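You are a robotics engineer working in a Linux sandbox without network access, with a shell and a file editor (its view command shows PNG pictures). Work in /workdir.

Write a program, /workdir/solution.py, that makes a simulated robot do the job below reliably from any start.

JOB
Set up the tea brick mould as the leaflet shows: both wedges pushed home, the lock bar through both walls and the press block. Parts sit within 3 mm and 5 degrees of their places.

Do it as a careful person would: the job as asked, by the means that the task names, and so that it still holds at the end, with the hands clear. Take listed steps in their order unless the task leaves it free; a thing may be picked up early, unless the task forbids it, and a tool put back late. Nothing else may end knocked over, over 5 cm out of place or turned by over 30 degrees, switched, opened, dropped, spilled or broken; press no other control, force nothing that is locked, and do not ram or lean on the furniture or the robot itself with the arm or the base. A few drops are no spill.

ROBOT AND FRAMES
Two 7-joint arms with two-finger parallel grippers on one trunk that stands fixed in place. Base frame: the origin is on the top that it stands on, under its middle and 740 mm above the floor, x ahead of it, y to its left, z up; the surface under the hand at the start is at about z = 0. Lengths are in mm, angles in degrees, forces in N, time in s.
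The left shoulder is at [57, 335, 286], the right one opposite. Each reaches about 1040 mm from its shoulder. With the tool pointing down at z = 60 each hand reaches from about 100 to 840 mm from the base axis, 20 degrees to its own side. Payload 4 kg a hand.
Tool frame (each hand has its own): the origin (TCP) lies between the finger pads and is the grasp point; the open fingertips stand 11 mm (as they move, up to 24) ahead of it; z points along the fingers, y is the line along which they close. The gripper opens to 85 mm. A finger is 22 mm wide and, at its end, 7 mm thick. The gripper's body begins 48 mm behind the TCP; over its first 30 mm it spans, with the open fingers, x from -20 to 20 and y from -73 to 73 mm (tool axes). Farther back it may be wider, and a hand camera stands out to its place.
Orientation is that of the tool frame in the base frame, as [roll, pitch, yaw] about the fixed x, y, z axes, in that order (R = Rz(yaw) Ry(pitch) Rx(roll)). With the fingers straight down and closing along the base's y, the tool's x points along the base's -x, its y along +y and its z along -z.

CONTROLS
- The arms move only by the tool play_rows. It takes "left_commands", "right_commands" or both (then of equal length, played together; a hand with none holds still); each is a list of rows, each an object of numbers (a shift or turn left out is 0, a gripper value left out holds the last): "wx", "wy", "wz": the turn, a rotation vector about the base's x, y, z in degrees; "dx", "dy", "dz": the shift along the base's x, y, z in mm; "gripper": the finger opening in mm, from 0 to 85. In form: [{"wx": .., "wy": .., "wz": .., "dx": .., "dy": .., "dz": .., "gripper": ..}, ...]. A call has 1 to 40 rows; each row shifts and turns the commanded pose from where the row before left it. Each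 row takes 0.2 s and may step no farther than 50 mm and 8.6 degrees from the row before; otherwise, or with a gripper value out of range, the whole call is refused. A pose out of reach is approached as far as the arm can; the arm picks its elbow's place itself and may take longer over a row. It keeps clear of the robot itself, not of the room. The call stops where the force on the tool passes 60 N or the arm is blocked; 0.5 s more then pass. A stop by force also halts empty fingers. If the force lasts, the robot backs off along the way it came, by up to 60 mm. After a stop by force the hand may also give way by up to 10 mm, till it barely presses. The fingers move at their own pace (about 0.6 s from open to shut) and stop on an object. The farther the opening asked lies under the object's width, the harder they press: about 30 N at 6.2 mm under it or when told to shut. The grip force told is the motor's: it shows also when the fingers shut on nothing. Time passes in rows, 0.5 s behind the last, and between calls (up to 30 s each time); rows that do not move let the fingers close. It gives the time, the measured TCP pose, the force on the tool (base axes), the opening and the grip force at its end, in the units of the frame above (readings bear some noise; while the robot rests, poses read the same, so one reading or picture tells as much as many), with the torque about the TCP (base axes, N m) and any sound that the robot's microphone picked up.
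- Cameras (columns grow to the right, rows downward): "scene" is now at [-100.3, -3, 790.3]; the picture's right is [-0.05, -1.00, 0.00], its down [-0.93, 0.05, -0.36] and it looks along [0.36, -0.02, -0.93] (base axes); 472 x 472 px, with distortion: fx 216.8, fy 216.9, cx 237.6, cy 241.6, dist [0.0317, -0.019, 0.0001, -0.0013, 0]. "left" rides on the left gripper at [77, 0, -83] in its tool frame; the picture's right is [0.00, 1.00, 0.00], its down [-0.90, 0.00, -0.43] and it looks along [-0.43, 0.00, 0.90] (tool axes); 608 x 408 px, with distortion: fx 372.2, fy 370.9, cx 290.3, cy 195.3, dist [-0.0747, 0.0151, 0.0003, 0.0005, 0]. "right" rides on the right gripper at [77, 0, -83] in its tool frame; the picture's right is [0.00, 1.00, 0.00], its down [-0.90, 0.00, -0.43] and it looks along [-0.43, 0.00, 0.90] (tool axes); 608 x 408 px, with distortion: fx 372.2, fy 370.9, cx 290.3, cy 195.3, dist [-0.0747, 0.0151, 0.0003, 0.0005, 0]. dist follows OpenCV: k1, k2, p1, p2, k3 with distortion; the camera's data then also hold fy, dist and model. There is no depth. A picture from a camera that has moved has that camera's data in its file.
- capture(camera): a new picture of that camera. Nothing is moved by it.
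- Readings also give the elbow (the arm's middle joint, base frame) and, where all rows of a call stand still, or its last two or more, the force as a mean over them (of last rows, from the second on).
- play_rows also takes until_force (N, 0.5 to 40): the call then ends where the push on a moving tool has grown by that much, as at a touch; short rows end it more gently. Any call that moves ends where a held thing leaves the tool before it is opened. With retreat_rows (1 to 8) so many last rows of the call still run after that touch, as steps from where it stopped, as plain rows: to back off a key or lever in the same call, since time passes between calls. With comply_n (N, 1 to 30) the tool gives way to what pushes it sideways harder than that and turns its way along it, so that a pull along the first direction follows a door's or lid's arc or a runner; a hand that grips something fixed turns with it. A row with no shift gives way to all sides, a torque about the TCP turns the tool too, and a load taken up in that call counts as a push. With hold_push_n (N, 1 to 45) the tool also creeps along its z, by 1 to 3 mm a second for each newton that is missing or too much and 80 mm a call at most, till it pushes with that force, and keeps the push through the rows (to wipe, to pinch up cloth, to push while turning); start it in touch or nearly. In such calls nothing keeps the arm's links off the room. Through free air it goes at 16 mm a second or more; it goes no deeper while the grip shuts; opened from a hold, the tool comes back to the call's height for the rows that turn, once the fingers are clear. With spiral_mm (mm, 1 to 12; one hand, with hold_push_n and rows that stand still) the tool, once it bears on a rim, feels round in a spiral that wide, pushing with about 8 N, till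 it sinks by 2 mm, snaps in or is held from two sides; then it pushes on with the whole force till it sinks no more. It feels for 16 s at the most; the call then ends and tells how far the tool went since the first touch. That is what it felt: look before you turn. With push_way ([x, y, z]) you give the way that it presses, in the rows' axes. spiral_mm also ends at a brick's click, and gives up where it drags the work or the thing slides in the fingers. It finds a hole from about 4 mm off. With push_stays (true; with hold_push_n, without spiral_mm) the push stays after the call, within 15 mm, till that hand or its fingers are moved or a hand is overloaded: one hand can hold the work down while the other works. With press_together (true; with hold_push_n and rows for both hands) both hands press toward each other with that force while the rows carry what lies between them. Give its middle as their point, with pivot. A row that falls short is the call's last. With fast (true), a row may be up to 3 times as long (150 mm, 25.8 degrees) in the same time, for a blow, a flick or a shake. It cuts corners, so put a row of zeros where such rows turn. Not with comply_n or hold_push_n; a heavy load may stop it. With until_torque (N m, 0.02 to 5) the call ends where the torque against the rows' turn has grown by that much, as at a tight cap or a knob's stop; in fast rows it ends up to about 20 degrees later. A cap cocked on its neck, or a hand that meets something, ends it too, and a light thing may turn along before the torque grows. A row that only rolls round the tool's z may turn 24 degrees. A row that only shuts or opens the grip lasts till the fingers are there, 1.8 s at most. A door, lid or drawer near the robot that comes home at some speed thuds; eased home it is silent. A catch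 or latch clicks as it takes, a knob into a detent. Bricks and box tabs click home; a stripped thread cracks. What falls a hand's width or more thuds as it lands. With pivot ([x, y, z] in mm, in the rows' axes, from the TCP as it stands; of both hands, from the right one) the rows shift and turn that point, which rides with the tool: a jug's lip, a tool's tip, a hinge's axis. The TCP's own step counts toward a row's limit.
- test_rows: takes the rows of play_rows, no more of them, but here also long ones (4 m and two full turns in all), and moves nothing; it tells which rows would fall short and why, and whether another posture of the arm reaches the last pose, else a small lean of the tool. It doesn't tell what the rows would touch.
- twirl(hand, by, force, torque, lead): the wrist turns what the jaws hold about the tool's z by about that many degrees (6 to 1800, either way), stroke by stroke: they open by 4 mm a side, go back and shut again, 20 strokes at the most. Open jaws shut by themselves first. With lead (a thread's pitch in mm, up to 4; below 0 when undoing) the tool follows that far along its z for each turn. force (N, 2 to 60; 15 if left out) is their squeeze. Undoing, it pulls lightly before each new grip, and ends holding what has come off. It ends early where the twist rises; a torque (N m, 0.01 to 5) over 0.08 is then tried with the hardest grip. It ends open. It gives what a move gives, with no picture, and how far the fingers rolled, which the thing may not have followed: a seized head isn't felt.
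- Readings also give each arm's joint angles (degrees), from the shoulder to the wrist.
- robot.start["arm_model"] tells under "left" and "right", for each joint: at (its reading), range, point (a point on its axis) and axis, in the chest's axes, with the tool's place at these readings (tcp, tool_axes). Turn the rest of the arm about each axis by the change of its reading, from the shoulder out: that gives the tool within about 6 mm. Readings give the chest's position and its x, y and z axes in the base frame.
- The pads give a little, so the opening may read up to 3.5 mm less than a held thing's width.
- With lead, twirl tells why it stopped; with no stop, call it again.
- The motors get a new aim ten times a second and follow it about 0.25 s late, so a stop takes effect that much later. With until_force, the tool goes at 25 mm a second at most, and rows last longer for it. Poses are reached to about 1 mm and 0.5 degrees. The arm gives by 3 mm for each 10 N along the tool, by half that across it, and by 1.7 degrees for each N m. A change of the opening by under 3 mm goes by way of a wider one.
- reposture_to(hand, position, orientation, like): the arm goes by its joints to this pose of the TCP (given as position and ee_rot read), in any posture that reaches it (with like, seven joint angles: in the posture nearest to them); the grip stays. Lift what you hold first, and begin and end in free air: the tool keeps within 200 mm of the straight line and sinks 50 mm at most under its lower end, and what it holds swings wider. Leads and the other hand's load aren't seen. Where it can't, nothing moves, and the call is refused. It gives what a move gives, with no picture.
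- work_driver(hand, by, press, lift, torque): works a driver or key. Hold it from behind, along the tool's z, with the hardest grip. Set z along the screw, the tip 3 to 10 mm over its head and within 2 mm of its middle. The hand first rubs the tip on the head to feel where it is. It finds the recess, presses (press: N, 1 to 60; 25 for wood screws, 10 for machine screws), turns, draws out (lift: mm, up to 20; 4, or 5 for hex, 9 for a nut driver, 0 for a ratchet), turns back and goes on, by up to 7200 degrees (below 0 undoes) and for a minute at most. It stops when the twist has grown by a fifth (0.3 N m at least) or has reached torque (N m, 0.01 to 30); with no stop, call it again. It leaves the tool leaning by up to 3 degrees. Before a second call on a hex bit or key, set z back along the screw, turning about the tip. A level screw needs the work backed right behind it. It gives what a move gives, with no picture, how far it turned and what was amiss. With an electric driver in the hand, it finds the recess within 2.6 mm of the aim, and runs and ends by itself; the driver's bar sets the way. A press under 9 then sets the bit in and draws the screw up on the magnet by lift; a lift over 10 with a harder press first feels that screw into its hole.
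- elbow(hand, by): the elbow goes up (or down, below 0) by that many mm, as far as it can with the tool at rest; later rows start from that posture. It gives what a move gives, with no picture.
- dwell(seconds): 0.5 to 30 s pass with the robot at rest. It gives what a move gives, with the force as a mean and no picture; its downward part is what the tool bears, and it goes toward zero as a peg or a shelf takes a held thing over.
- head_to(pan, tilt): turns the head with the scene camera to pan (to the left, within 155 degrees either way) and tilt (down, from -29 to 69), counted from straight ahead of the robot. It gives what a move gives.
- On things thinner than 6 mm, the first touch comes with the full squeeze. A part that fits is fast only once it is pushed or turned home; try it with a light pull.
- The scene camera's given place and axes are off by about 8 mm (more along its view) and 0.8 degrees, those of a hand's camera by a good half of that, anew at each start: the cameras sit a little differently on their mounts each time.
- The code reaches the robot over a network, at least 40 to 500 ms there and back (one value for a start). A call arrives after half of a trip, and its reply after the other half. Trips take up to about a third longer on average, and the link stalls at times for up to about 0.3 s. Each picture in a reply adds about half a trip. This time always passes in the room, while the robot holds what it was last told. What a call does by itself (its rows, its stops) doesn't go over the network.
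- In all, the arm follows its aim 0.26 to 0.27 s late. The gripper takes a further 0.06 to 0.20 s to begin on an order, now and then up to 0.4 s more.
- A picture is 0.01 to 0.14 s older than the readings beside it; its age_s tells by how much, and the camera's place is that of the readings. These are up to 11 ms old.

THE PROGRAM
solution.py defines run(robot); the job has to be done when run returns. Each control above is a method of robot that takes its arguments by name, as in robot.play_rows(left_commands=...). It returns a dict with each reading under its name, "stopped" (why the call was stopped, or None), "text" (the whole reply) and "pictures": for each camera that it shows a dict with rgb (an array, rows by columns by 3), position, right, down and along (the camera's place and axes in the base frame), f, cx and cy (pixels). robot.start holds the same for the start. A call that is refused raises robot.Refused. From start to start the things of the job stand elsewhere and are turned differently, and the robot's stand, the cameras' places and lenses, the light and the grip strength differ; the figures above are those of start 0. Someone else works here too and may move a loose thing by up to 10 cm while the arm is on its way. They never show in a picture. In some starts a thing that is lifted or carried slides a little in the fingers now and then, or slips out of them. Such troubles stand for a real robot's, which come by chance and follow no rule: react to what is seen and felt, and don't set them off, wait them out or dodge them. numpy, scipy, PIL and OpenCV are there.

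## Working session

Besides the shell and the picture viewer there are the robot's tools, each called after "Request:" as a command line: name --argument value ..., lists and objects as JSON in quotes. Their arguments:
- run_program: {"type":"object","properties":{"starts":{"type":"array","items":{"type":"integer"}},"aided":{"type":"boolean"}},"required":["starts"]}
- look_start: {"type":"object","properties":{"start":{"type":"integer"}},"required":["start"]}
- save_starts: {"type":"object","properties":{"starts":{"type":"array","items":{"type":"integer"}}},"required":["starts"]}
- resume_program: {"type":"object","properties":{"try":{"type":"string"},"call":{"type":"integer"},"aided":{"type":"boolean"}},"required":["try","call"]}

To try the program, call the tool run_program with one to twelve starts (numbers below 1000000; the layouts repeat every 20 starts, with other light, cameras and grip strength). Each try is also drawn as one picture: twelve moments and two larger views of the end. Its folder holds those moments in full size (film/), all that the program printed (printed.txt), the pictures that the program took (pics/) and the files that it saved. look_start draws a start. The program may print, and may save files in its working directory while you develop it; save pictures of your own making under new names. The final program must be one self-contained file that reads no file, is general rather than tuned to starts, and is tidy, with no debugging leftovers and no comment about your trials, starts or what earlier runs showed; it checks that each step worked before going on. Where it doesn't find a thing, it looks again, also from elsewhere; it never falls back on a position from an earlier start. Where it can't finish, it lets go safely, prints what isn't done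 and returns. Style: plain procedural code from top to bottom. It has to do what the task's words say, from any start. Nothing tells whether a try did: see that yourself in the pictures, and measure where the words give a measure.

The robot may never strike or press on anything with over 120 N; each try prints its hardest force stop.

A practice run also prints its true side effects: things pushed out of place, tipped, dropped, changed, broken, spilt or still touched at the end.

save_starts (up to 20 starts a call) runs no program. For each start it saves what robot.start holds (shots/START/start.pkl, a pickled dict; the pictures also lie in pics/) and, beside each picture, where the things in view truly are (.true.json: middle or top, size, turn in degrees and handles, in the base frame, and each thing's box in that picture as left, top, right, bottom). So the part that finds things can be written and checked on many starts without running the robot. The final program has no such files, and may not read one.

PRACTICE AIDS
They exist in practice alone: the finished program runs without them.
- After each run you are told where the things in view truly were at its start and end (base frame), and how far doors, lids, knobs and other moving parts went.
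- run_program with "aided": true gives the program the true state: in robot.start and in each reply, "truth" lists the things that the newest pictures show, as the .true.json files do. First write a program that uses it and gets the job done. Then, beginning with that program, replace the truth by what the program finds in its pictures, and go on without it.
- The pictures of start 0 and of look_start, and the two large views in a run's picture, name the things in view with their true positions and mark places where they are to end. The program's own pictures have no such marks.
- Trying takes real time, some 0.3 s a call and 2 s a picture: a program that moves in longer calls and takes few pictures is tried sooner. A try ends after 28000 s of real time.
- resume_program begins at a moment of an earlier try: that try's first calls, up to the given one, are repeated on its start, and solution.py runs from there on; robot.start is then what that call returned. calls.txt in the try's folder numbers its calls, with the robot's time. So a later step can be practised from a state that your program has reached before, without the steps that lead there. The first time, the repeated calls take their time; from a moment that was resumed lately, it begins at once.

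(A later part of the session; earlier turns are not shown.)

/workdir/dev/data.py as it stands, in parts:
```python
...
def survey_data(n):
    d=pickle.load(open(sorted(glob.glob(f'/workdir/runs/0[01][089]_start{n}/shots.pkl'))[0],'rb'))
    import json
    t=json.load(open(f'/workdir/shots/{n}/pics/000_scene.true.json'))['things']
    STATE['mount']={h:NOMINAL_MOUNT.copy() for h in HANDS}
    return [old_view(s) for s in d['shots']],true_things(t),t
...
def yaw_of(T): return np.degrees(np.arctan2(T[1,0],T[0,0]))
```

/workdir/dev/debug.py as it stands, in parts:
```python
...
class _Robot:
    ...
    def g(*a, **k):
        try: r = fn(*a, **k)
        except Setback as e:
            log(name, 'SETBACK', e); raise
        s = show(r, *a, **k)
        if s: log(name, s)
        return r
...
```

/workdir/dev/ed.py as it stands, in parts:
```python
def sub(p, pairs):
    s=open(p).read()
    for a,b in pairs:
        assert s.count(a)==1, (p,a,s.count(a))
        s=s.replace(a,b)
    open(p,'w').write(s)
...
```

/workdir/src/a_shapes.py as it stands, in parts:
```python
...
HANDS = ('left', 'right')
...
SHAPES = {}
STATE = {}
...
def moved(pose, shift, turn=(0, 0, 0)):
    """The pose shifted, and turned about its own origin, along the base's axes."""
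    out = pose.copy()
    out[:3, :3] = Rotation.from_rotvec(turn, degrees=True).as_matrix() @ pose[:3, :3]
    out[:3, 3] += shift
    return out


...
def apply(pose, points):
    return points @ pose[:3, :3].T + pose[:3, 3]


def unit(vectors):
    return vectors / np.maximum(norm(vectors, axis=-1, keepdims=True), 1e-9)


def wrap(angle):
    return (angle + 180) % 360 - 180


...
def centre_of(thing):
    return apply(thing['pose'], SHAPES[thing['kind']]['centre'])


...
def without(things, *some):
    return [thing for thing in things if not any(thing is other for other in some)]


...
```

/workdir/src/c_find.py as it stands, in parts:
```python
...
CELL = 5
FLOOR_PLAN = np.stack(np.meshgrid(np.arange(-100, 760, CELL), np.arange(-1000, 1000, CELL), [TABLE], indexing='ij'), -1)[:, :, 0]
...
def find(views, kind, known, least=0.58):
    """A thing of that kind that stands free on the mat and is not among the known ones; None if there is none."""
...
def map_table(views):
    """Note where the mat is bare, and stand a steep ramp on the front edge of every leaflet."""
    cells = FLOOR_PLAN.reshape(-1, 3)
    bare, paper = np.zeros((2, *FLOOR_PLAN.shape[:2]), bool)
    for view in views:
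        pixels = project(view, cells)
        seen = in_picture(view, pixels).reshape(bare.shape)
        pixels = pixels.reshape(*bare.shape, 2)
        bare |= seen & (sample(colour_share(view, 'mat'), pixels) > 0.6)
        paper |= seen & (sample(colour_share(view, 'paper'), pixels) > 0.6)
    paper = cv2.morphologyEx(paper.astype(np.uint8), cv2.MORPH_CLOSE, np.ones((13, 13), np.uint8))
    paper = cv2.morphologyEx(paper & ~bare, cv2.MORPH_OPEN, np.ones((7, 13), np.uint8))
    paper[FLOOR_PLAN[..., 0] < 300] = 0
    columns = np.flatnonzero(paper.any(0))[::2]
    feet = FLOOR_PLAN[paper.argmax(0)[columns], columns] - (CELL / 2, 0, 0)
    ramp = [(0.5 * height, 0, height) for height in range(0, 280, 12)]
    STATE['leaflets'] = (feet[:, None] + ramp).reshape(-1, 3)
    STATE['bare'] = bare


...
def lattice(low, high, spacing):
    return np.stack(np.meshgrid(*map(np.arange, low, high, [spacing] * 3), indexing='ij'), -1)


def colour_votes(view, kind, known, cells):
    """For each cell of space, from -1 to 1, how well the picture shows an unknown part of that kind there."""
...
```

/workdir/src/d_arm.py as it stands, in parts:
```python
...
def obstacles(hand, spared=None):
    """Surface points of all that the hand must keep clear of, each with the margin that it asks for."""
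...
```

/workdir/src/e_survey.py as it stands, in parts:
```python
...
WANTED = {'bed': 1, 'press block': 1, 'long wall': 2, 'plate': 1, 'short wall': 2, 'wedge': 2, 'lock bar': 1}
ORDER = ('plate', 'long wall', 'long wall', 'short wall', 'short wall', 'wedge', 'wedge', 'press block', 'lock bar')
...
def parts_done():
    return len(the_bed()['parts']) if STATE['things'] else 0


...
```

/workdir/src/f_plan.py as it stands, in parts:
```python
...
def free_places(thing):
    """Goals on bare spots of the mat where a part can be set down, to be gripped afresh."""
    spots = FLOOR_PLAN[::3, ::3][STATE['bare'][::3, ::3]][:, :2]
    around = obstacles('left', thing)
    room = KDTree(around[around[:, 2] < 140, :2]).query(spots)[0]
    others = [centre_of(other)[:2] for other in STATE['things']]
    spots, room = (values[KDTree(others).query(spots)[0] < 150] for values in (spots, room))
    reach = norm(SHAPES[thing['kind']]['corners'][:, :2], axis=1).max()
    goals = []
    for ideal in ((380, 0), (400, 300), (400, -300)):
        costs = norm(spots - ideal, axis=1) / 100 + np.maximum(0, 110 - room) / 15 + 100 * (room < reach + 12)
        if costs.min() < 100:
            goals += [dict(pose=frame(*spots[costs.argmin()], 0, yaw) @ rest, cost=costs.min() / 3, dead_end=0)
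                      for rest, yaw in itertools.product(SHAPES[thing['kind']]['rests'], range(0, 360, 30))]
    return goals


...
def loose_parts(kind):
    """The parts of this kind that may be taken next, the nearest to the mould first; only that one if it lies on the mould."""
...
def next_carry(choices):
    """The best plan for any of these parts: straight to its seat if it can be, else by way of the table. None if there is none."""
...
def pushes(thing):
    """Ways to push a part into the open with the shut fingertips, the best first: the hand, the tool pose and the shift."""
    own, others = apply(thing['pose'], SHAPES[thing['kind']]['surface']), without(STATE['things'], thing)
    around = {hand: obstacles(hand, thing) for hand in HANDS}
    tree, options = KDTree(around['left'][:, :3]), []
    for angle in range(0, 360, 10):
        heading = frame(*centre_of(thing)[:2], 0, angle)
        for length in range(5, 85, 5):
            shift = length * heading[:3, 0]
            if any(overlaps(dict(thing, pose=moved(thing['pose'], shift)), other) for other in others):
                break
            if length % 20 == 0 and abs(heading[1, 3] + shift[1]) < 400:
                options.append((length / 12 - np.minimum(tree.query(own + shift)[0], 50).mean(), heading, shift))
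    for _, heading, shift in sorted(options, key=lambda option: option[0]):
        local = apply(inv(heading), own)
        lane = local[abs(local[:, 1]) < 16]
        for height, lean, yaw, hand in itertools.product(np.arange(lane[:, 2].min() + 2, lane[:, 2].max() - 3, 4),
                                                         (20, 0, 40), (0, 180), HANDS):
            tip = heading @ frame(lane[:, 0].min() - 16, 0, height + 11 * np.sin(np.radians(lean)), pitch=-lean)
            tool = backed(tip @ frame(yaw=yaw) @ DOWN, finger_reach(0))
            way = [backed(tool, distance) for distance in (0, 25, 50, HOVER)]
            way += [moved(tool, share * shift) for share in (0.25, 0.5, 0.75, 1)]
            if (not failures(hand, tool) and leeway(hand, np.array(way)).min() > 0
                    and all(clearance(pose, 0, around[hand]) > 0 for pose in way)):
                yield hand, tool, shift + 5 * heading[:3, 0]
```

```bash
cd /workdir && export OMP_NUM_THREADS=1 OPENBLAS_NUM_THREADS=1 && cat > dev/t8.py <<'E'
exec(open('/workdir/dev/data.py').read())
def six(T): return np.round(np.r_[T[:3, 3], Rotation.from_matrix(T[:3, :3]).as_euler('xyz', degrees=True)])
import warnings; warnings.simplefilter('ignore')
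for a in sys.argv[1:]:
    run,_,n=a.partition(':')
    D=pickle.load(open(f'/workdir/runs/{run}/views.pkl','rb')); STATE.update(D['states'][int(n)] if n else D['state']); STATE['failed']={h:[] for h in HANDS}
    kind=ORDER[parts_done()]
    for step in range(6):
        t0=time.time(); ch=loose_parts(kind); p=next_carry(ch)
        if p:
            print(a,kind,f'{time.time()-t0:.0f}s',p['hand'],'grip',six(p['grip']),p['roll'],p['opening'],round(p['cost'],1),'seat' if 'seat' in p['goal'] else six(p['goal']['pose']),flush=True)
            if 'seat' in p['goal']: break
            p['thing']['pose']=p['goal']['pose']
        else:
            t1=time.time(); q=next(pushes(ch[0]),None)
            print(a,kind,f'{t1-t0:.0f}s no plan; push {time.time()-t1:.0f}s',q and (q[0],six(q[1]),q[2].round()),'from',centre_of(ch[0]).round(),flush=True)
            if not q: break
            ch[0]['pose']=moved(ch[0]['pose'],q[2]-5*unit(q[2]))
E
cat > dev/t9.py <<'E'
exec(open('/workdir/dev/data.py').read())
cv2.setNumThreads(1)
F=pickle.load(open('dev/survey_fit.pkl','rb'))
for n in map(int,sys.argv[1:]):
    views,true,t=survey_data(n); STATE['mount'],things=F[n]; map_table(views); line=''; t0=time.time()
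    known=[]
    for kind,c in WANTED.items():
        for _ in range(c):
            x=find(views,kind,known)
            if not x: line+=' MISSING '+kind; continue
            known.append(x); g=min((y for y in true if y['kind']==kind),key=lambda y:norm(y['pose'][:2,3]-x['pose'][:2,3]))
            e=norm(g['pose'][:2,3]-x['pose'][:2,3]); a=wrap(yaw_of(x['pose'])-yaw_of(g['pose']))
            if kind not in('wedge','long wall'): a=wrap(2*a)/2
            if e>8 or abs(a)>3: line+=f' {kind}(e{e:.0f} a{a:.0f})'
    line+=f' {time.time()-t0:.0f}s ranks'
    cells = lattice((0, -600, 3), (660, 600, 130), 6)
    mat = ndimage.binary_closing(STATE['bare'], np.ones((45, 45)))
    for x in things[1:]:
        kind=x['kind']
        votes = sum(colour_votes(view, kind, without(things,x), cells) for view in views)
        votes = ndimage.gaussian_filter(np.maximum(votes, 0) ** 2, 1.5) * np.exp(-norm(cells - centre_of(things[0]), axis=3) / 300)
        votes[~mat[tuple(((cells - FLOOR_PLAN[0, 0]) // CELL).astype(int).T[:2])].T] = 0
        for r in range(8):
            spot = cells.reshape(-1, 3)[votes.argmax()]; votes[norm(cells - spot, axis=3) < 60] = 0
            if norm(spot-centre_of(x))<0.3*SHAPES[kind]['radius']+30: break
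        line+=f' {kind[:2]}{r}'
    print(n,line,flush=True)
E
python dev/t8.py 023_start45 023_start47 023_start49 023_start53 023_start58 023_start51:476 023_start51:506 023_start51:257 023_start54:129 > /tmp/q1.txt 2>&1 & timeout 560 python dev/t9.py 0 2 3 5 7 10 11 13 15 19 2>&1; wait; cat /tmp/q1.txt | sed -E 's/array//g; s/ +/ /g; s/\. / /g'
```

```text
0  21s ranks pl0 lo0 sh0 we0 lo0 sh0 we1 pr0 lo0
2  20s ranks pl0 lo0 sh0 we0 lo1 sh1 we0 pr0 lo0
3  long wall(e1 a-180) MISSING plate 13s ranks pl7 lo1 sh0 we6 lo0 sh0 we0 pr0 lo0
5  24s ranks pl0 lo0 sh0 we0 lo3 sh0 we0 pr0 lo0
7  24s ranks pl1 lo1 sh0 we0 lo1 sh0 we0 pr0 lo0
10  15s ranks pl0 lo1 sh0 we0 lo0 sh0 we0 pr0 lo0
11  long wall(e1 a-180) 20s ranks pl0 lo0 sh0 we1 lo0 sh0 we0 pr0 lo0
13  17s ranks pl0 lo2 sh0 we0 lo0 sh0 we0 pr0 lo0
15  22s ranks pl0 lo0 sh0 we0 lo0 sh1 we0 pr0 lo0
19  MISSING wedge 21s ranks pl0 lo1 sh0 we0 lo0 sh0 we0 pr0 lo0
023_start45 long wall 46s left grip [-66 8 36 90 0 70.] 10 85 13.3 [330 185 65 -0 90 0.]
023_start45 long wall 1s left grip [ 13 0 63 180 -50 0.] 0 30.8 6.1 [ 425 -445 -0 0 0 -90.]
023_start45 long wall 0s right grip [ 0 0 69 180 0 180.] 0 30.8 -1.0 seat
023_start47 plate 22s no plan; push 4s ('right', ([176., 58., 30., 180., 0., 100.]), ([-15., 84., 0.])) from [165 120 5.]
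023_start47 plate 0s right grip [ -4 0 27 180 -10 0.] 0 68.4 2.2 seat
023_start49 long wall 17s right grip [ 30 -18 36 90 0 -160.] 5 85 10.4 [ 270 -385 65 180 -90 0.]
023_start49 long wall 1s right grip [ 35 0 63 180 -50 180.] 0 30.8 5.5 [ 485 365 -0 0 0 -150.]
023_start49 long wall 0s left grip [ 0 0 69 180 0 180.] 0 30.8 -1.0 seat
023_start53 plate 72s no plan; push 0s ('left', ([286., -73., 46., 180., -20., 80.]), ([15., 84., 0.])) from [298 -6 24.]
023_start53 plate 0s left grip [ -0 0 25 180 0 180.] 0 68.4 0.3 seat
023_start58 plate 1s left grip [ -0 0 25 180 0 180.] 0 68.4 0.3 seat
023_start51:476 short wall 1s left grip [-32 0 27 180 -50 0.] 0 27.9 5.9 [ 395 -310 -0 0 0 -90.]
023_start51:476 short wall 0s right grip [ 0 0 40 180 0 180.] 0 27.9 -1.0 seat
023_start51:506 short wall 18s left grip [ 0 19 33 180 -60 -90.] 0 78.6 7.9 [ 395 -310 -0 0 0 0.]
023_start51:506 short wall 0s right grip [ 0 0 40 180 0 0.] 0 27.9 -1.0 seat
023_start51:257 short wall 2s left grip [ 14 0 8 0 -40 0.] 0 27.9 5.4 [ 404 -294 31 60 -90 0.]
023_start51:257 short wall 1s right grip [ 30 0 29 180 -40 180.] 0 27.9 5.8 [440 305 -0 0 0 180.]
023_start51:257 short wall 0s left grip [ 0 0 40 180 0 180.] 0 27.9 -1.0 seat
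023_start54:129 long wall 2s left grip [-35 0 9 0 50 0.] 0 30.8 5.6 [408 289 65 -60 90 0.]
023_start54:129 long wall 1s left grip [-41 0 32 180 -50 0.] 0 30.8 6.4 [ 440 -430 -0 0 0 -90.]
023_start54:129 long wall 0s right grip [ 0 0 69 180 0 180.] 0 30.8 -1.0 seat
```

```bash
cd /workdir && export OMP_NUM_THREADS=1 OPENBLAS_NUM_THREADS=1 && python - <<'E'
exec(open('/workdir/dev/ed.py').read())
P='/workdir/src/f_plan.py'
sub(P,[("""    spots = FLOOR_PLAN[::3, ::3][STATE['bare'][::3, ::3]][:, :2]
    around = obstacles('left', thing)
    room = KDTree(around[around[:, 2] < 140, :2]).query(spots)[0]
    others = [centre_of(other)[:2] for other in STATE['things']]
    spots, room = (values[KDTree(others).query(spots)[0] < 150] for values in (spots, room))
""","""    spots = FLOOR_PLAN[::3, ::3][STATE['bare'][::3, ::3]][:, :2]
    around = obstacles('left', thing)
    room = KDTree(np.vstack([around[around[:, 2] < 140, :2], STATE['occupied']])).query(spots)[0]
"""),
("""            if length % 20 == 0 and abs(heading[1, 3] + shift[1]) < 400:
""","""            if length % 20 == 0:
"""),
("""    tree, options = KDTree(around['left'][:, :3]), []
""","""    tree, options = KDTree(np.vstack([around['left'][:, :3], np.insert(STATE['occupied'], 2, 10, axis=1)])), []
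""")])
C='/workdir/src/c_find.py'
sub(C,[('''    """Note where the mat is bare, and stand a steep ramp''','''    """Note where the mat is bare and where unknown things stand, and put a steep ramp'''),
("""    STATE['bare'] = bare
""","""    known = np.vstack([apply(thing['pose'], SHAPES[thing['kind']]['surface']) for thing in STATE['things']])
    covered = FLOOR_PLAN[ndimage.binary_opening(~bare, np.ones((3, 3)))][:, :2]
    STATE.update(bare=bare, occupied=covered[KDTree(known[:, :2]).query(covered)[0] > 30])
""")])
S='/workdir/src/e_survey.py'
print(open(S).read().count('map_table'))
E
grep -n "map_table" -B3 -A3 src/e_survey.py | head -40
```

```text
2
100-                STATE['things'].append(thing)
101-        if spots and missing_parts():
102-            views += survey(spots)
103:    map_table(views)
104-    for kind in missing_parts():
105-        if thing := find_in_seat(views, kind) or find_fallen(views, kind):
106-            STATE['things'].append(thing)
--
113-    for spots in SURVEYS:
114-        if not beds:
115-            views += survey(spots)
116:            map_table(views)
117-            beds = [bed for view in views if (bed := find([view], 'bed', [], least=0.45))]
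118-    if not beds:
119-        raise Setback('the bed is not to be seen')
```

```bash
cd /workdir && ls . src dev && wc -l src/*.py && cat src/a_shapes.py src/b_fit.py
```

```text
.:
build.py
dev
dump.py
lg.sh
pics
runs
shots
solution.py
src
start0

dev:
_resume.py
col.pkl
data.py
debug.py
ed.py
g1.py
geo.py
handlook.py
kin.py
lib0.py
m1.pkl
m2.pkl
m2.py
measure.py
mkresume.py
pull.py
sheet.py
show.py
slips.py
sol_020.py
sol_021.py
src_v1
src_v2
src_v3
stress.py
survey_fit.pkl
t1.py
t2.py
t3.py
t4.py
t5.py
t6.py
t7.py
t8.py
t9.py
w1.py
w2.py
x_bar.py
x_self.py

src:
a_shapes.py
b_fit.py
c_find.py
d_arm.py
e_survey.py
f_plan.py
g_steps.py
  235 src/a_shapes.py
  182 src/b_fit.py
  248 src/c_find.py
  246 src/d_arm.py
  173 src/e_survey.py
  205 src/f_plan.py
  361 src/g_steps.py
 1650 total
"""Set up the tea brick mould: plate, long walls, short walls, wedges, press block, lock bar.

Poses are 4x4 matrices, lengths are in mm and angles in degrees. Each thing is a dict with its
kind and its pose; a part's own frame has x along its length and the origin under its middle.
"""
import itertools

import cv2
import numpy as np
from numpy.linalg import inv, norm
from scipy import ndimage
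from scipy.spatial import ConvexHull, KDTree
from scipy.spatial.transform import Rotation

HANDS = ('left', 'right')
TABLE = -0.2
SHAPES = {}
STATE = {}


class Setback(Exception):
    """A step did not work out, and may be tried again."""


# ---------------------------------------------------------------- poses

def frame(x=0, y=0, z=0, yaw=0, pitch=0, roll=0):
    pose = np.eye(4)
    pose[:3, :3] = Rotation.from_euler('xyz', [roll, pitch, yaw], degrees=True).as_matrix()
    pose[:3, 3] = x, y, z
    return pose


def moved(pose, shift, turn=(0, 0, 0)):
    """The pose shifted, and turned about its own origin, along the base's axes."""
    out = pose.copy()
    out[:3, :3] = Rotation.from_rotvec(turn, degrees=True).as_matrix() @ pose[:3, :3]
    out[:3, 3] += shift
    return out


def raised(pose, height):
    out = pose.copy()
    out[..., 2, 3] += height
    return out


def backed(pose, distance):
    """The tool pose drawn back along the fingers."""
    return pose @ frame(z=-distance)


def difference(start, end):
    """The shift and the turn (a rotation vector) that take one pose to another."""
    turn = Rotation.from_matrix(end[:3, :3] @ start[:3, :3].T).as_rotvec(degrees=True)
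    return end[:3, 3] - start[:3, 3], turn


def apply(pose, points):
    return points @ pose[:3, :3].T + pose[:3, 3]


def unit(vectors):
    return vectors / np.maximum(norm(vectors, axis=-1, keepdims=True), 1e-9)


def wrap(angle):
    return (angle + 180) % 360 - 180


# ---------------------------------------------------------------- shapes

def box(x0, x1, y0, y1, z0, z1):
    return np.array(list(itertools.product((x0, x1), (y0, y1), (z0, z1))), float)


def mirrored(axis, solids):
    return solids + [solid * np.where(np.arange(3) == axis, -1, 1) for solid in solids]


def part_solids():
    """Each kind of part as a list of convex solids with eight corners."""
    lug = box(-20.9, 20.9, 57, 68, 17.6, 37.8)
    lug[[0, 4], 1] = 54.7
    bed_ends = mirrored(0, [box(65.8, 85.1, 26.4, 42.6, 9.5, 17.6), box(20.9, 27.3, 43.2, 68, 17.6, 37.8)])
    bed_side = [box(-85.1, 85.1, 21, 26.4, 9.5, 17.6), box(-85.1, 85.1, 42.6, 70.1, 9.5, 17.6), lug]
    wedge = box(-19.9, 19.9, -8.05, 8.05, 0, 37.8)
    wedge[[2, 6], 1] = 3.05
    bar_tip = box(59.2, 65, -4.95, 4.95, 0, 9.9)
    bar_tip[4:] = box(65, 65, -2.85, 2.85, 2.1, 7.8)[4:]
    return {
        'bed': [box(-85.1, 85.1, -70.1, 70.1, 0, 9.5), box(-36, 36, -21, 21, 9.5, 14.6)]
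        + mirrored(0, [box(36, 85.1, -21, 21, 9.5, 17.6)]) + mirrored(1, bed_side + bed_ends),
        'plate': [box(-41.3, 41.3, -26.2, 26.2, 2.6, 10.65), box(-35.3, 35.3, -20.3, 20.3, 0, 2.6)],
        'long wall': [box(-6, 6, -7.4, 7.4, 0, 51.4), box(-6, 6, -7.4, 7.4, 62.9, 71.8)] + mirrored(0, [
            box(6, 41.55, -7.4, 7.4, 0, 71.8), box(41.55, 54.85, -7.4, 7.4, 0, 8.6),
            box(41.55, 54.85, -2.5, 7.4, 8.6, 71.8), box(54.85, 64.9, -7.4, 7.4, 0, 71.8)]),
        'short wall': [box(-31.3, 31.3, -5.95, 5.95, 0, 35.8)],
        'wedge': [wedge],
        'press block': [box(-41.1, 41.1, -26.2, 26.2, 0, 13.5), box(-6, 6, -6.85, 6.85, 13.5, 21),
                        box(-6, 6, -6.85, 6.85, 33.2, 61.8)] + mirrored(0, [box(6, 53.9, -6.85, 6.85, 13.5, 61.8)]),
        'lock bar': [box(-59.2, 59.2, -4.95, 4.95, 0, 9.9)] + mirrored(0, [bar_tip])}


def face_planes(solids):
    """Outward normal and offset of the six faces of each solid."""
    corners = np.array(solids)[:, [(0, 1, 3, 2), (4, 6, 7, 5), (0, 4, 5, 1), (2, 3, 7, 6), (0, 2, 6, 4), (1, 5, 7, 3)]]
    middles = corners.mean(2)
    normals = unit(np.cross(corners[:, :, 2] - corners[:, :, 0], corners[:, :, 3] - corners[:, :, 1]))
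    normals *= np.sign((normals * (middles - middles.mean(1, keepdims=True))).sum(2))[..., None]
    return normals, (normals * middles).sum(2)


def edge_samples(solids, spacing):
    """Points along the real edges of a shape: position, direction and the way out into the air."""
    normals, offsets = face_planes(solids)
    angles = (np.arange(16) + 0.5) * np.pi / 8
    samples = {}
    for solid, a, bit in itertools.product(solids, range(8), (1, 2, 4)):
        if a & bit:
            continue
        span = solid[a | bit] - solid[a]
        way = unit(span)
        side = unit(np.cross(way, np.eye(3)[np.argmin(abs(way))]))
        ring = np.outer(np.cos(angles), side) + np.outer(np.sin(angles), np.cross(way, side))
        count = max(1, round(norm(span) / spacing))
        for point in solid[a] + np.outer((np.arange(count) + 0.5) / count, span):
            inside = ((normals @ (point + 0.2 * ring).T) <= offsets[..., None]).all(1).any(0)
            if inside.sum() % 8:
                samples[tuple(np.round(point))] = point, way, unit(ring[~inside].sum(0))
    return np.array(list(samples.values())).transpose(1, 0, 2)


def surface_points(solids, spacing):
    points = []
    for solid in solids:
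        steps = [np.linspace(0, 1, int(norm(solid[bit] - solid[0]) / spacing) + 2) for bit in (4, 2, 1)]
        grid = np.stack(np.meshgrid(*steps), -1).reshape(-1, 1, 3)
        grid = grid[((grid == 0) | (grid == 1)).any((1, 2))]
        points.append(np.where(box(0, 1, 0, 1, 0, 1), grid, 1 - grid).prod(2) @ solid)
    return np.vstack(points)


def resting_poses(corners, weight_centre):
    """The ways in which a shape can rest on the table, upright first."""
    rests = []
    for plane in sorted(ConvexHull(corners).equations, key=lambda plane: plane[2]):
        if all(plane[:3] @ rest[2, :3] > -0.99 for rest in rests):
            rest = np.eye(4)
            rest[:3, :3] = Rotation.align_vectors([[0, 0, -1]], [plane[:3]])[0].as_matrix()
            rest[:3, 3] = *-(rest[:2, :3] @ weight_centre), TABLE - plane[3]
            lying = apply(rest, corners)
            footprint = cv2.convexHull(lying[lying[:, 2] < TABLE + 0.1, :2].astype(np.float32))
            if cv2.pointPolygonTest(footprint, (0, 0), True) > 2:
                rests.append(rest)
    return rests


def build_shapes():
    for kind, solids in part_solids().items():
        corners = np.vstack(solids)
        volumes = [np.ptp(solid, axis=0).prod() for solid in solids]
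        centre = np.average([solid.mean(0) for solid in solids], axis=0, weights=volumes)
        rests = resting_poses(corners, centre)
        if kind == 'short wall':
            rests = [rest for rest in rests if rest[2, :3].sum() > 0]
        SHAPES[kind] = dict(corners=corners, centre=centre, radius=norm(corners - centre, axis=1).max(),
                            planes=face_planes(solids), surface=surface_points(solids, 6),
                            edges=edge_samples(solids, 3 if kind == 'bed' else 2),
                            rests=rests[:1] if kind in ('bed', 'lock bar') else rests)


def centre_of(thing):
    return apply(thing['pose'], SHAPES[thing['kind']]['centre'])


def middle_of(thing):
    corners = SHAPES[thing['kind']]['corners']
    return apply(thing['pose'], (corners.min(0) + corners.max(0)) / 2)


def put(thing, pose):
    """Give a thing a new pose; the parts that sit in it go along."""
    for part in thing.get('parts', ()):
        part['pose'] = pose @ inv(thing['pose']) @ part['pose']
    thing['pose'] = pose


def is_loose(thing):
    return thing['kind'] != 'bed' and 'seat' not in thing


def without(things, *some):
    return [thing for thing in things if not any(thing is other for other in some)]


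def inside(kind, points, depth=0):
    """Which points, given in a part's own frame, lie at least that deep in it."""
    normals, offsets = SHAPES[kind]['planes']
    return (normals @ points.T < offsets[..., None] - depth).all(1).any(0)


def overlaps(thing, other):
    """Whether one thing reaches well into the other."""
    points = apply(inv(other['pose']) @ thing['pose'], SHAPES[thing['kind']]['surface'])
    return inside(other['kind'], points, 2).any() or norm(centre_of(thing) - centre_of(other)) < 12


def finger_reach(opening):
    """How far the fingertips stand ahead of the TCP."""
    return np.sqrt(57.15 ** 2 - (opening / 2 - 5.3) ** 2) - 32.4


def pad_points(opening):
    """A point for each square millimetre of the finger pads, midway between them, in the tool frame."""
    return np.stack(np.meshgrid(np.arange(-10.5, 11), [0], finger_reach(opening) - np.arange(0.5, 30)), -1).reshape(-1, 3)


def hand_boxes(opening):
    """The hand as boxes in the tool frame (x, y and z ranges); each stands for itself and its mirror image in y."""
    half, tip = opening / 2, finger_reach(opening)
    knuckle = np.interp(opening, (0, 26, 85), (57, 61.5, 64.5)), np.interp(opening, (0, 85), (-62, -85))
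    link = np.linspace((half + 26, tip - 49), knuckle, 4)
    return np.array([(-11, 11, half, half + 7, tip - 38, tip),
                     (-8, 8, half, half + 13.5, tip - 38, tip - 5),
                     (-14, 14, half, half + 32.5, tip - 57, tip - 38),
                     (-19.5, 19.5, min(half, 10), half + 14, -90, tip - 55),
                     *[(-14, 14, 30, y + 6.5, -95, z + 7) for y, z in link[1:]],
                     (-20, 20, 0, 42, -95, -48),
                     (-38, 38, 0, 40, -200, -93),
                     (-46, 46, 0, 46, -350, -200),
                     (62, 100, 0, 16, -115, -80),
                     (35, 90, 0, 50, -165, -115)])


# ---------------------------------------------------------------- measuring by edges

NOMINAL_MOUNT = frame(76.9, 0, -83, pitch=-25.5) @ frame(yaw=90)
ON_TABLE = (20, 20, 0.02, 0.01, 0.01, 20)
ADRIFT = (10, 10, 10, 15, 15, 15)


def make_view(picture, hand, tool, opening):
    rgb = np.asarray(picture['rgb'], np.float32)
    smooth = cv2.GaussianBlur(rgb, (0, 0), 0.7)
    grain = np.median(norm(smooth[:, 1:] - smooth[:, :-1], axis=2))
    return dict(hand=hand, tool=tool, opening=opening, image=smooth, faint=max(2.0, 1.6 * grain),
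                focal=np.array([picture['f'], picture['fy']]), middle=np.array([picture['cx'], picture['cy']]),
                distortion=np.array(picture['dist'], float))


def camera_of(view):
    return view['tool'] @ STATE['mount'][view['hand']]


def project(view, points):
    """Pixel positions of points of the base frame; far outside the picture for those behind the camera."""
    local = apply(inv(camera_of(view)), points)
    x, y = np.clip(local[:, :2] / np.maximum(local[:, 2:], 1), -1.5, 1.5).T
    k1, k2, p1, p2, k3 = view['distortion']
    r = x * x + y * y
    radial = 1 + r * (k1 + r * (k2 + r * k3))
    bent = np.stack([x * radial + 2 * p1 * x * y + p2 * (r + 2 * x * x),
                     y * radial + 2 * p2 * x * y + p1 * (r + 2 * y * y)], 1)
    return bent * view['focal'] + view['middle']


def in_picture(view, pixels, border=5):
    return ((pixels > border) & (pixels < np.array(view['image'].shape[1::-1]) - 1 - border)).all(1)


def sample(image, pixels):
    pixels = pixels.astype(np.float32)
    return cv2.remap(image, pixels[..., 0], pixels[..., 1], cv2.INTER_CUBIC, borderMode=cv2.BORDER_REPLICATE)


def hidden(planes, pose, eye, points):
    """Which points lie behind a shape, seen from the eye."""
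    normals, offsets = planes
    eye, points = apply(inv(pose), eye), apply(inv(pose), points)
    rates = normals @ (points - eye).T
    crossings = (offsets - normals @ eye)[..., None] / np.where(abs(rates) < 1e-9, 1e-9, rates)
    enter = np.where(rates < 0, crossings, 0).max(1, initial=0)
    leave = np.where(rates < 0, 1, crossings).min(1, initial=1)
    return (enter < leave).any(0)


def behind_fingers(view, points):
    grown = hand_boxes(view['opening'])[:7] + [-1.5, 1.5, -1, 2, -1, 1.5]
    planes = face_planes(mirrored(1, [box(*limits) for limits in grown]))
    return hidden(planes, view['tool'], camera_of(view)[:3, 3], points)


def in_sight(view, things, points):
    """The indices of those points that neither the fingers nor the things hide from the camera."""
    eye = camera_of(view)[:3, 3]
    sights = unit(points - eye)
    seen = in_picture(view, project(view, points))
    seen[seen] = ~behind_fingers(view, points[seen])
    for thing in things:
        shape, way = SHAPES[thing['kind']], centre_of(thing) - eye
        near = seen & (way @ way - (sights @ way) ** 2 < shape['radius'] ** 2)
        if near.any():
            seen[near] = ~hidden(shape['planes'], thing['pose'], eye, points[near])
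    return np.flatnonzero(seen)


def visible_edges(view, thing, others):
    """The thing's edge points that the camera can see: base position, pixel, and the pixel direction across."""
    points, ways, outs = SHAPES[thing['kind']]['edges']
    keep = in_sight(view, [thing, *without(others, thing)], apply(thing['pose'], points + 0.1 * outs))
    world = apply(thing['pose'], points[keep])
    pixels = project(view, world)
    along = unit(project(view, apply(thing['pose'], points[keep] + ways[keep])) - pixels)
    return world, pixels, along[:, ::-1] * [1, -1]


def nearest_edges(view, pixels, across, width):
    """Look across each expected edge for a real one: its offset in pixels, and how clear it is (0 to 1)."""
    steps = np.arange(-width - 1.5, width + 1.51, 0.5)
    lines = pixels[:, None] + steps[:, None] * across[:, None]
    along = (across[:, ::-1] * [1, -1])[:, None]
    profile = np.mean([sample(view['image'], lines + shift * along) for shift in (-1.5, 0, 1.5)], axis=0)
    slope = norm(profile[:, 2:] - profile[:, :-2], axis=2)
    before, here, after = slope[:, :-2], slope[:, 1:-1], slope[:, 2:]
    steps = steps[2:-2]
    merit = np.where((here >= before) & (here > after), np.sqrt(here) * np.exp(-0.5 * (steps / width) ** 2), 0)
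    best = np.arange(len(merit)), merit.argmax(1)
    bend = np.minimum(before[best] - 2 * here[best] + after[best], -1e-6)
    offsets = steps[best[1]] + np.clip(0.25 * (before[best] - after[best]) / bend, -0.5, 0.5)
    return offsets, np.clip((here[best] / view['faint'] - 1) / 2, 0, 1) * (merit[best] > 0)


def best_shift(view, pixels, across, reach):
    """The shift of up to `reach` pixels that lays most of the expected edges on real ones."""
    if 'slopes' not in view:
        down, right = np.gradient(cv2.GaussianBlur(view['image'], (0, 0), 1), axis=(0, 1))
        view['slopes'] = np.stack([right, down], -1) / view['faint']
    steps = np.arange(-reach, reach + 1, 2)
    shifts = np.stack(np.meshgrid(steps, steps), -1).reshape(-1, 2)
    some = slice(None, None, len(pixels) // 200 + 1)
    u, v = np.clip(pixels[some] + shifts[:, None] + 0.5, 0, np.array(view['image'].shape[1::-1]) - 1).astype(int).T
    slope = norm((view['slopes'][v, u] * across[some, None, None]).sum(3), axis=2)
    return shifts[np.argmax(np.tanh(slope / 3).mean(0) * (1 - 0.15 * norm(shifts, axis=1) / reach))]


def motion_rates(gradients, points, about):
    """How pixel offsets change with a small shift (mm) and turn (degrees) in the frame `about`."""
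    turning = np.radians(np.cross(points - about[:3, 3], gradients))
    return np.hstack([gradients @ about[:3, :3], turning @ about[:3, :3]])


def small_motion(step):
    return moved(np.eye(4), step[:3], step[3:])


def fit(views, things, spread, others=(), axes=np.eye(4), widths=(5, 3, 2, 1.5), reach=0, calibrate=False):
    """Move the things till their edges lie on those in the pictures.

    `spread` tells how far off each may be: three shifts and three turns along `axes`.
    `reach` is how many pixels away they are first sought. With `calibrate`, the mounts of the hand cameras are fitted too.
    """
    spreads = np.concatenate([spread] * len(things) + [(6, 6, 6, 1, 1, 1)] * len(HANDS))
    total = np.zeros(len(spreads))
    for width in widths:
        pivots = [moved(axes, centre_of(thing) - axes[:3, 3]) for thing in things]
        rates, offsets, weights = [np.zeros((0, len(total)))], [[]], [[]]
        for view, (index, thing) in itertools.product(views, enumerate(things)):
            world, pixels, across = visible_edges(view, thing, [*things, *without(others, *things)])
            if len(world) < 5:
                continue
            shift = best_shift(view, pixels, across, reach) if reach else np.zeros(2)
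            offset, clear = nearest_edges(view, pixels + shift, across, width)
            gradients = np.stack([((project(view, world + way) - pixels) * across).sum(1) for way in np.eye(3)], 1)
            rate = np.zeros((len(world), len(total) // 6, 6))
            rate[:, index] = motion_rates(gradients, world, pivots[index])
            if calibrate:
                rate[:, len(things) + HANDS.index(view['hand'])] = -motion_rates(gradients, world, camera_of(view))
            rates.append(rate.reshape(len(world), -1))
            offsets.append(offset + across @ shift)
            weights.append(clear)
        rates, offsets, weights = np.vstack(rates), np.concatenate(offsets), np.concatenate(weights)
        step = np.zeros(len(total))
        for scale in np.geomspace(width + reach, max(0.4, width / 5), 6):
            trust = weights / (1 + ((offsets - rates @ step) / scale) ** 2) ** 2
            step = np.linalg.solve(rates.T * trust @ rates + np.diag(spreads ** -2.0),
                                   rates.T * trust @ offsets - total / spreads ** 2)
        total, reach = total + step, 0
        step = step.reshape(-1, 6)
        for thing, pivot, change in zip(things, pivots, step):
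            put(thing, pivot @ small_motion(change) @ inv(pivot) @ thing['pose'])
        for hand, change in zip(HANDS, step[len(things):]):
            STATE['mount'][hand] = STATE['mount'][hand] @ small_motion(change)


def edges_shown(views, thing, others):
    """For each expected edge point of a thing, from 0 to 1, how well the pictures show it."""
    shown = []
    for view in views:
        world, pixels, across = visible_edges(view, thing, others)
        if len(world):
            offset, clear = nearest_edges(view, pixels, across, 1.5)
            shown.extend(np.minimum(2 * clear, 1) * np.exp(-0.5 * (offset / 0.8) ** 2))
    return np.array(shown)


def agreement(views, thing, others=()):
    """The share of a thing's expected edges that the pictures do show."""
    shown = edges_shown(views, thing, others)
    return shown.sum() / (len(shown) + 5)


def evidence(views, thing, others):
    """Edges that are there count for a pose, and those that are missing count against it."""
    return (edges_shown(views, thing, others) - 0.4).sum()
```

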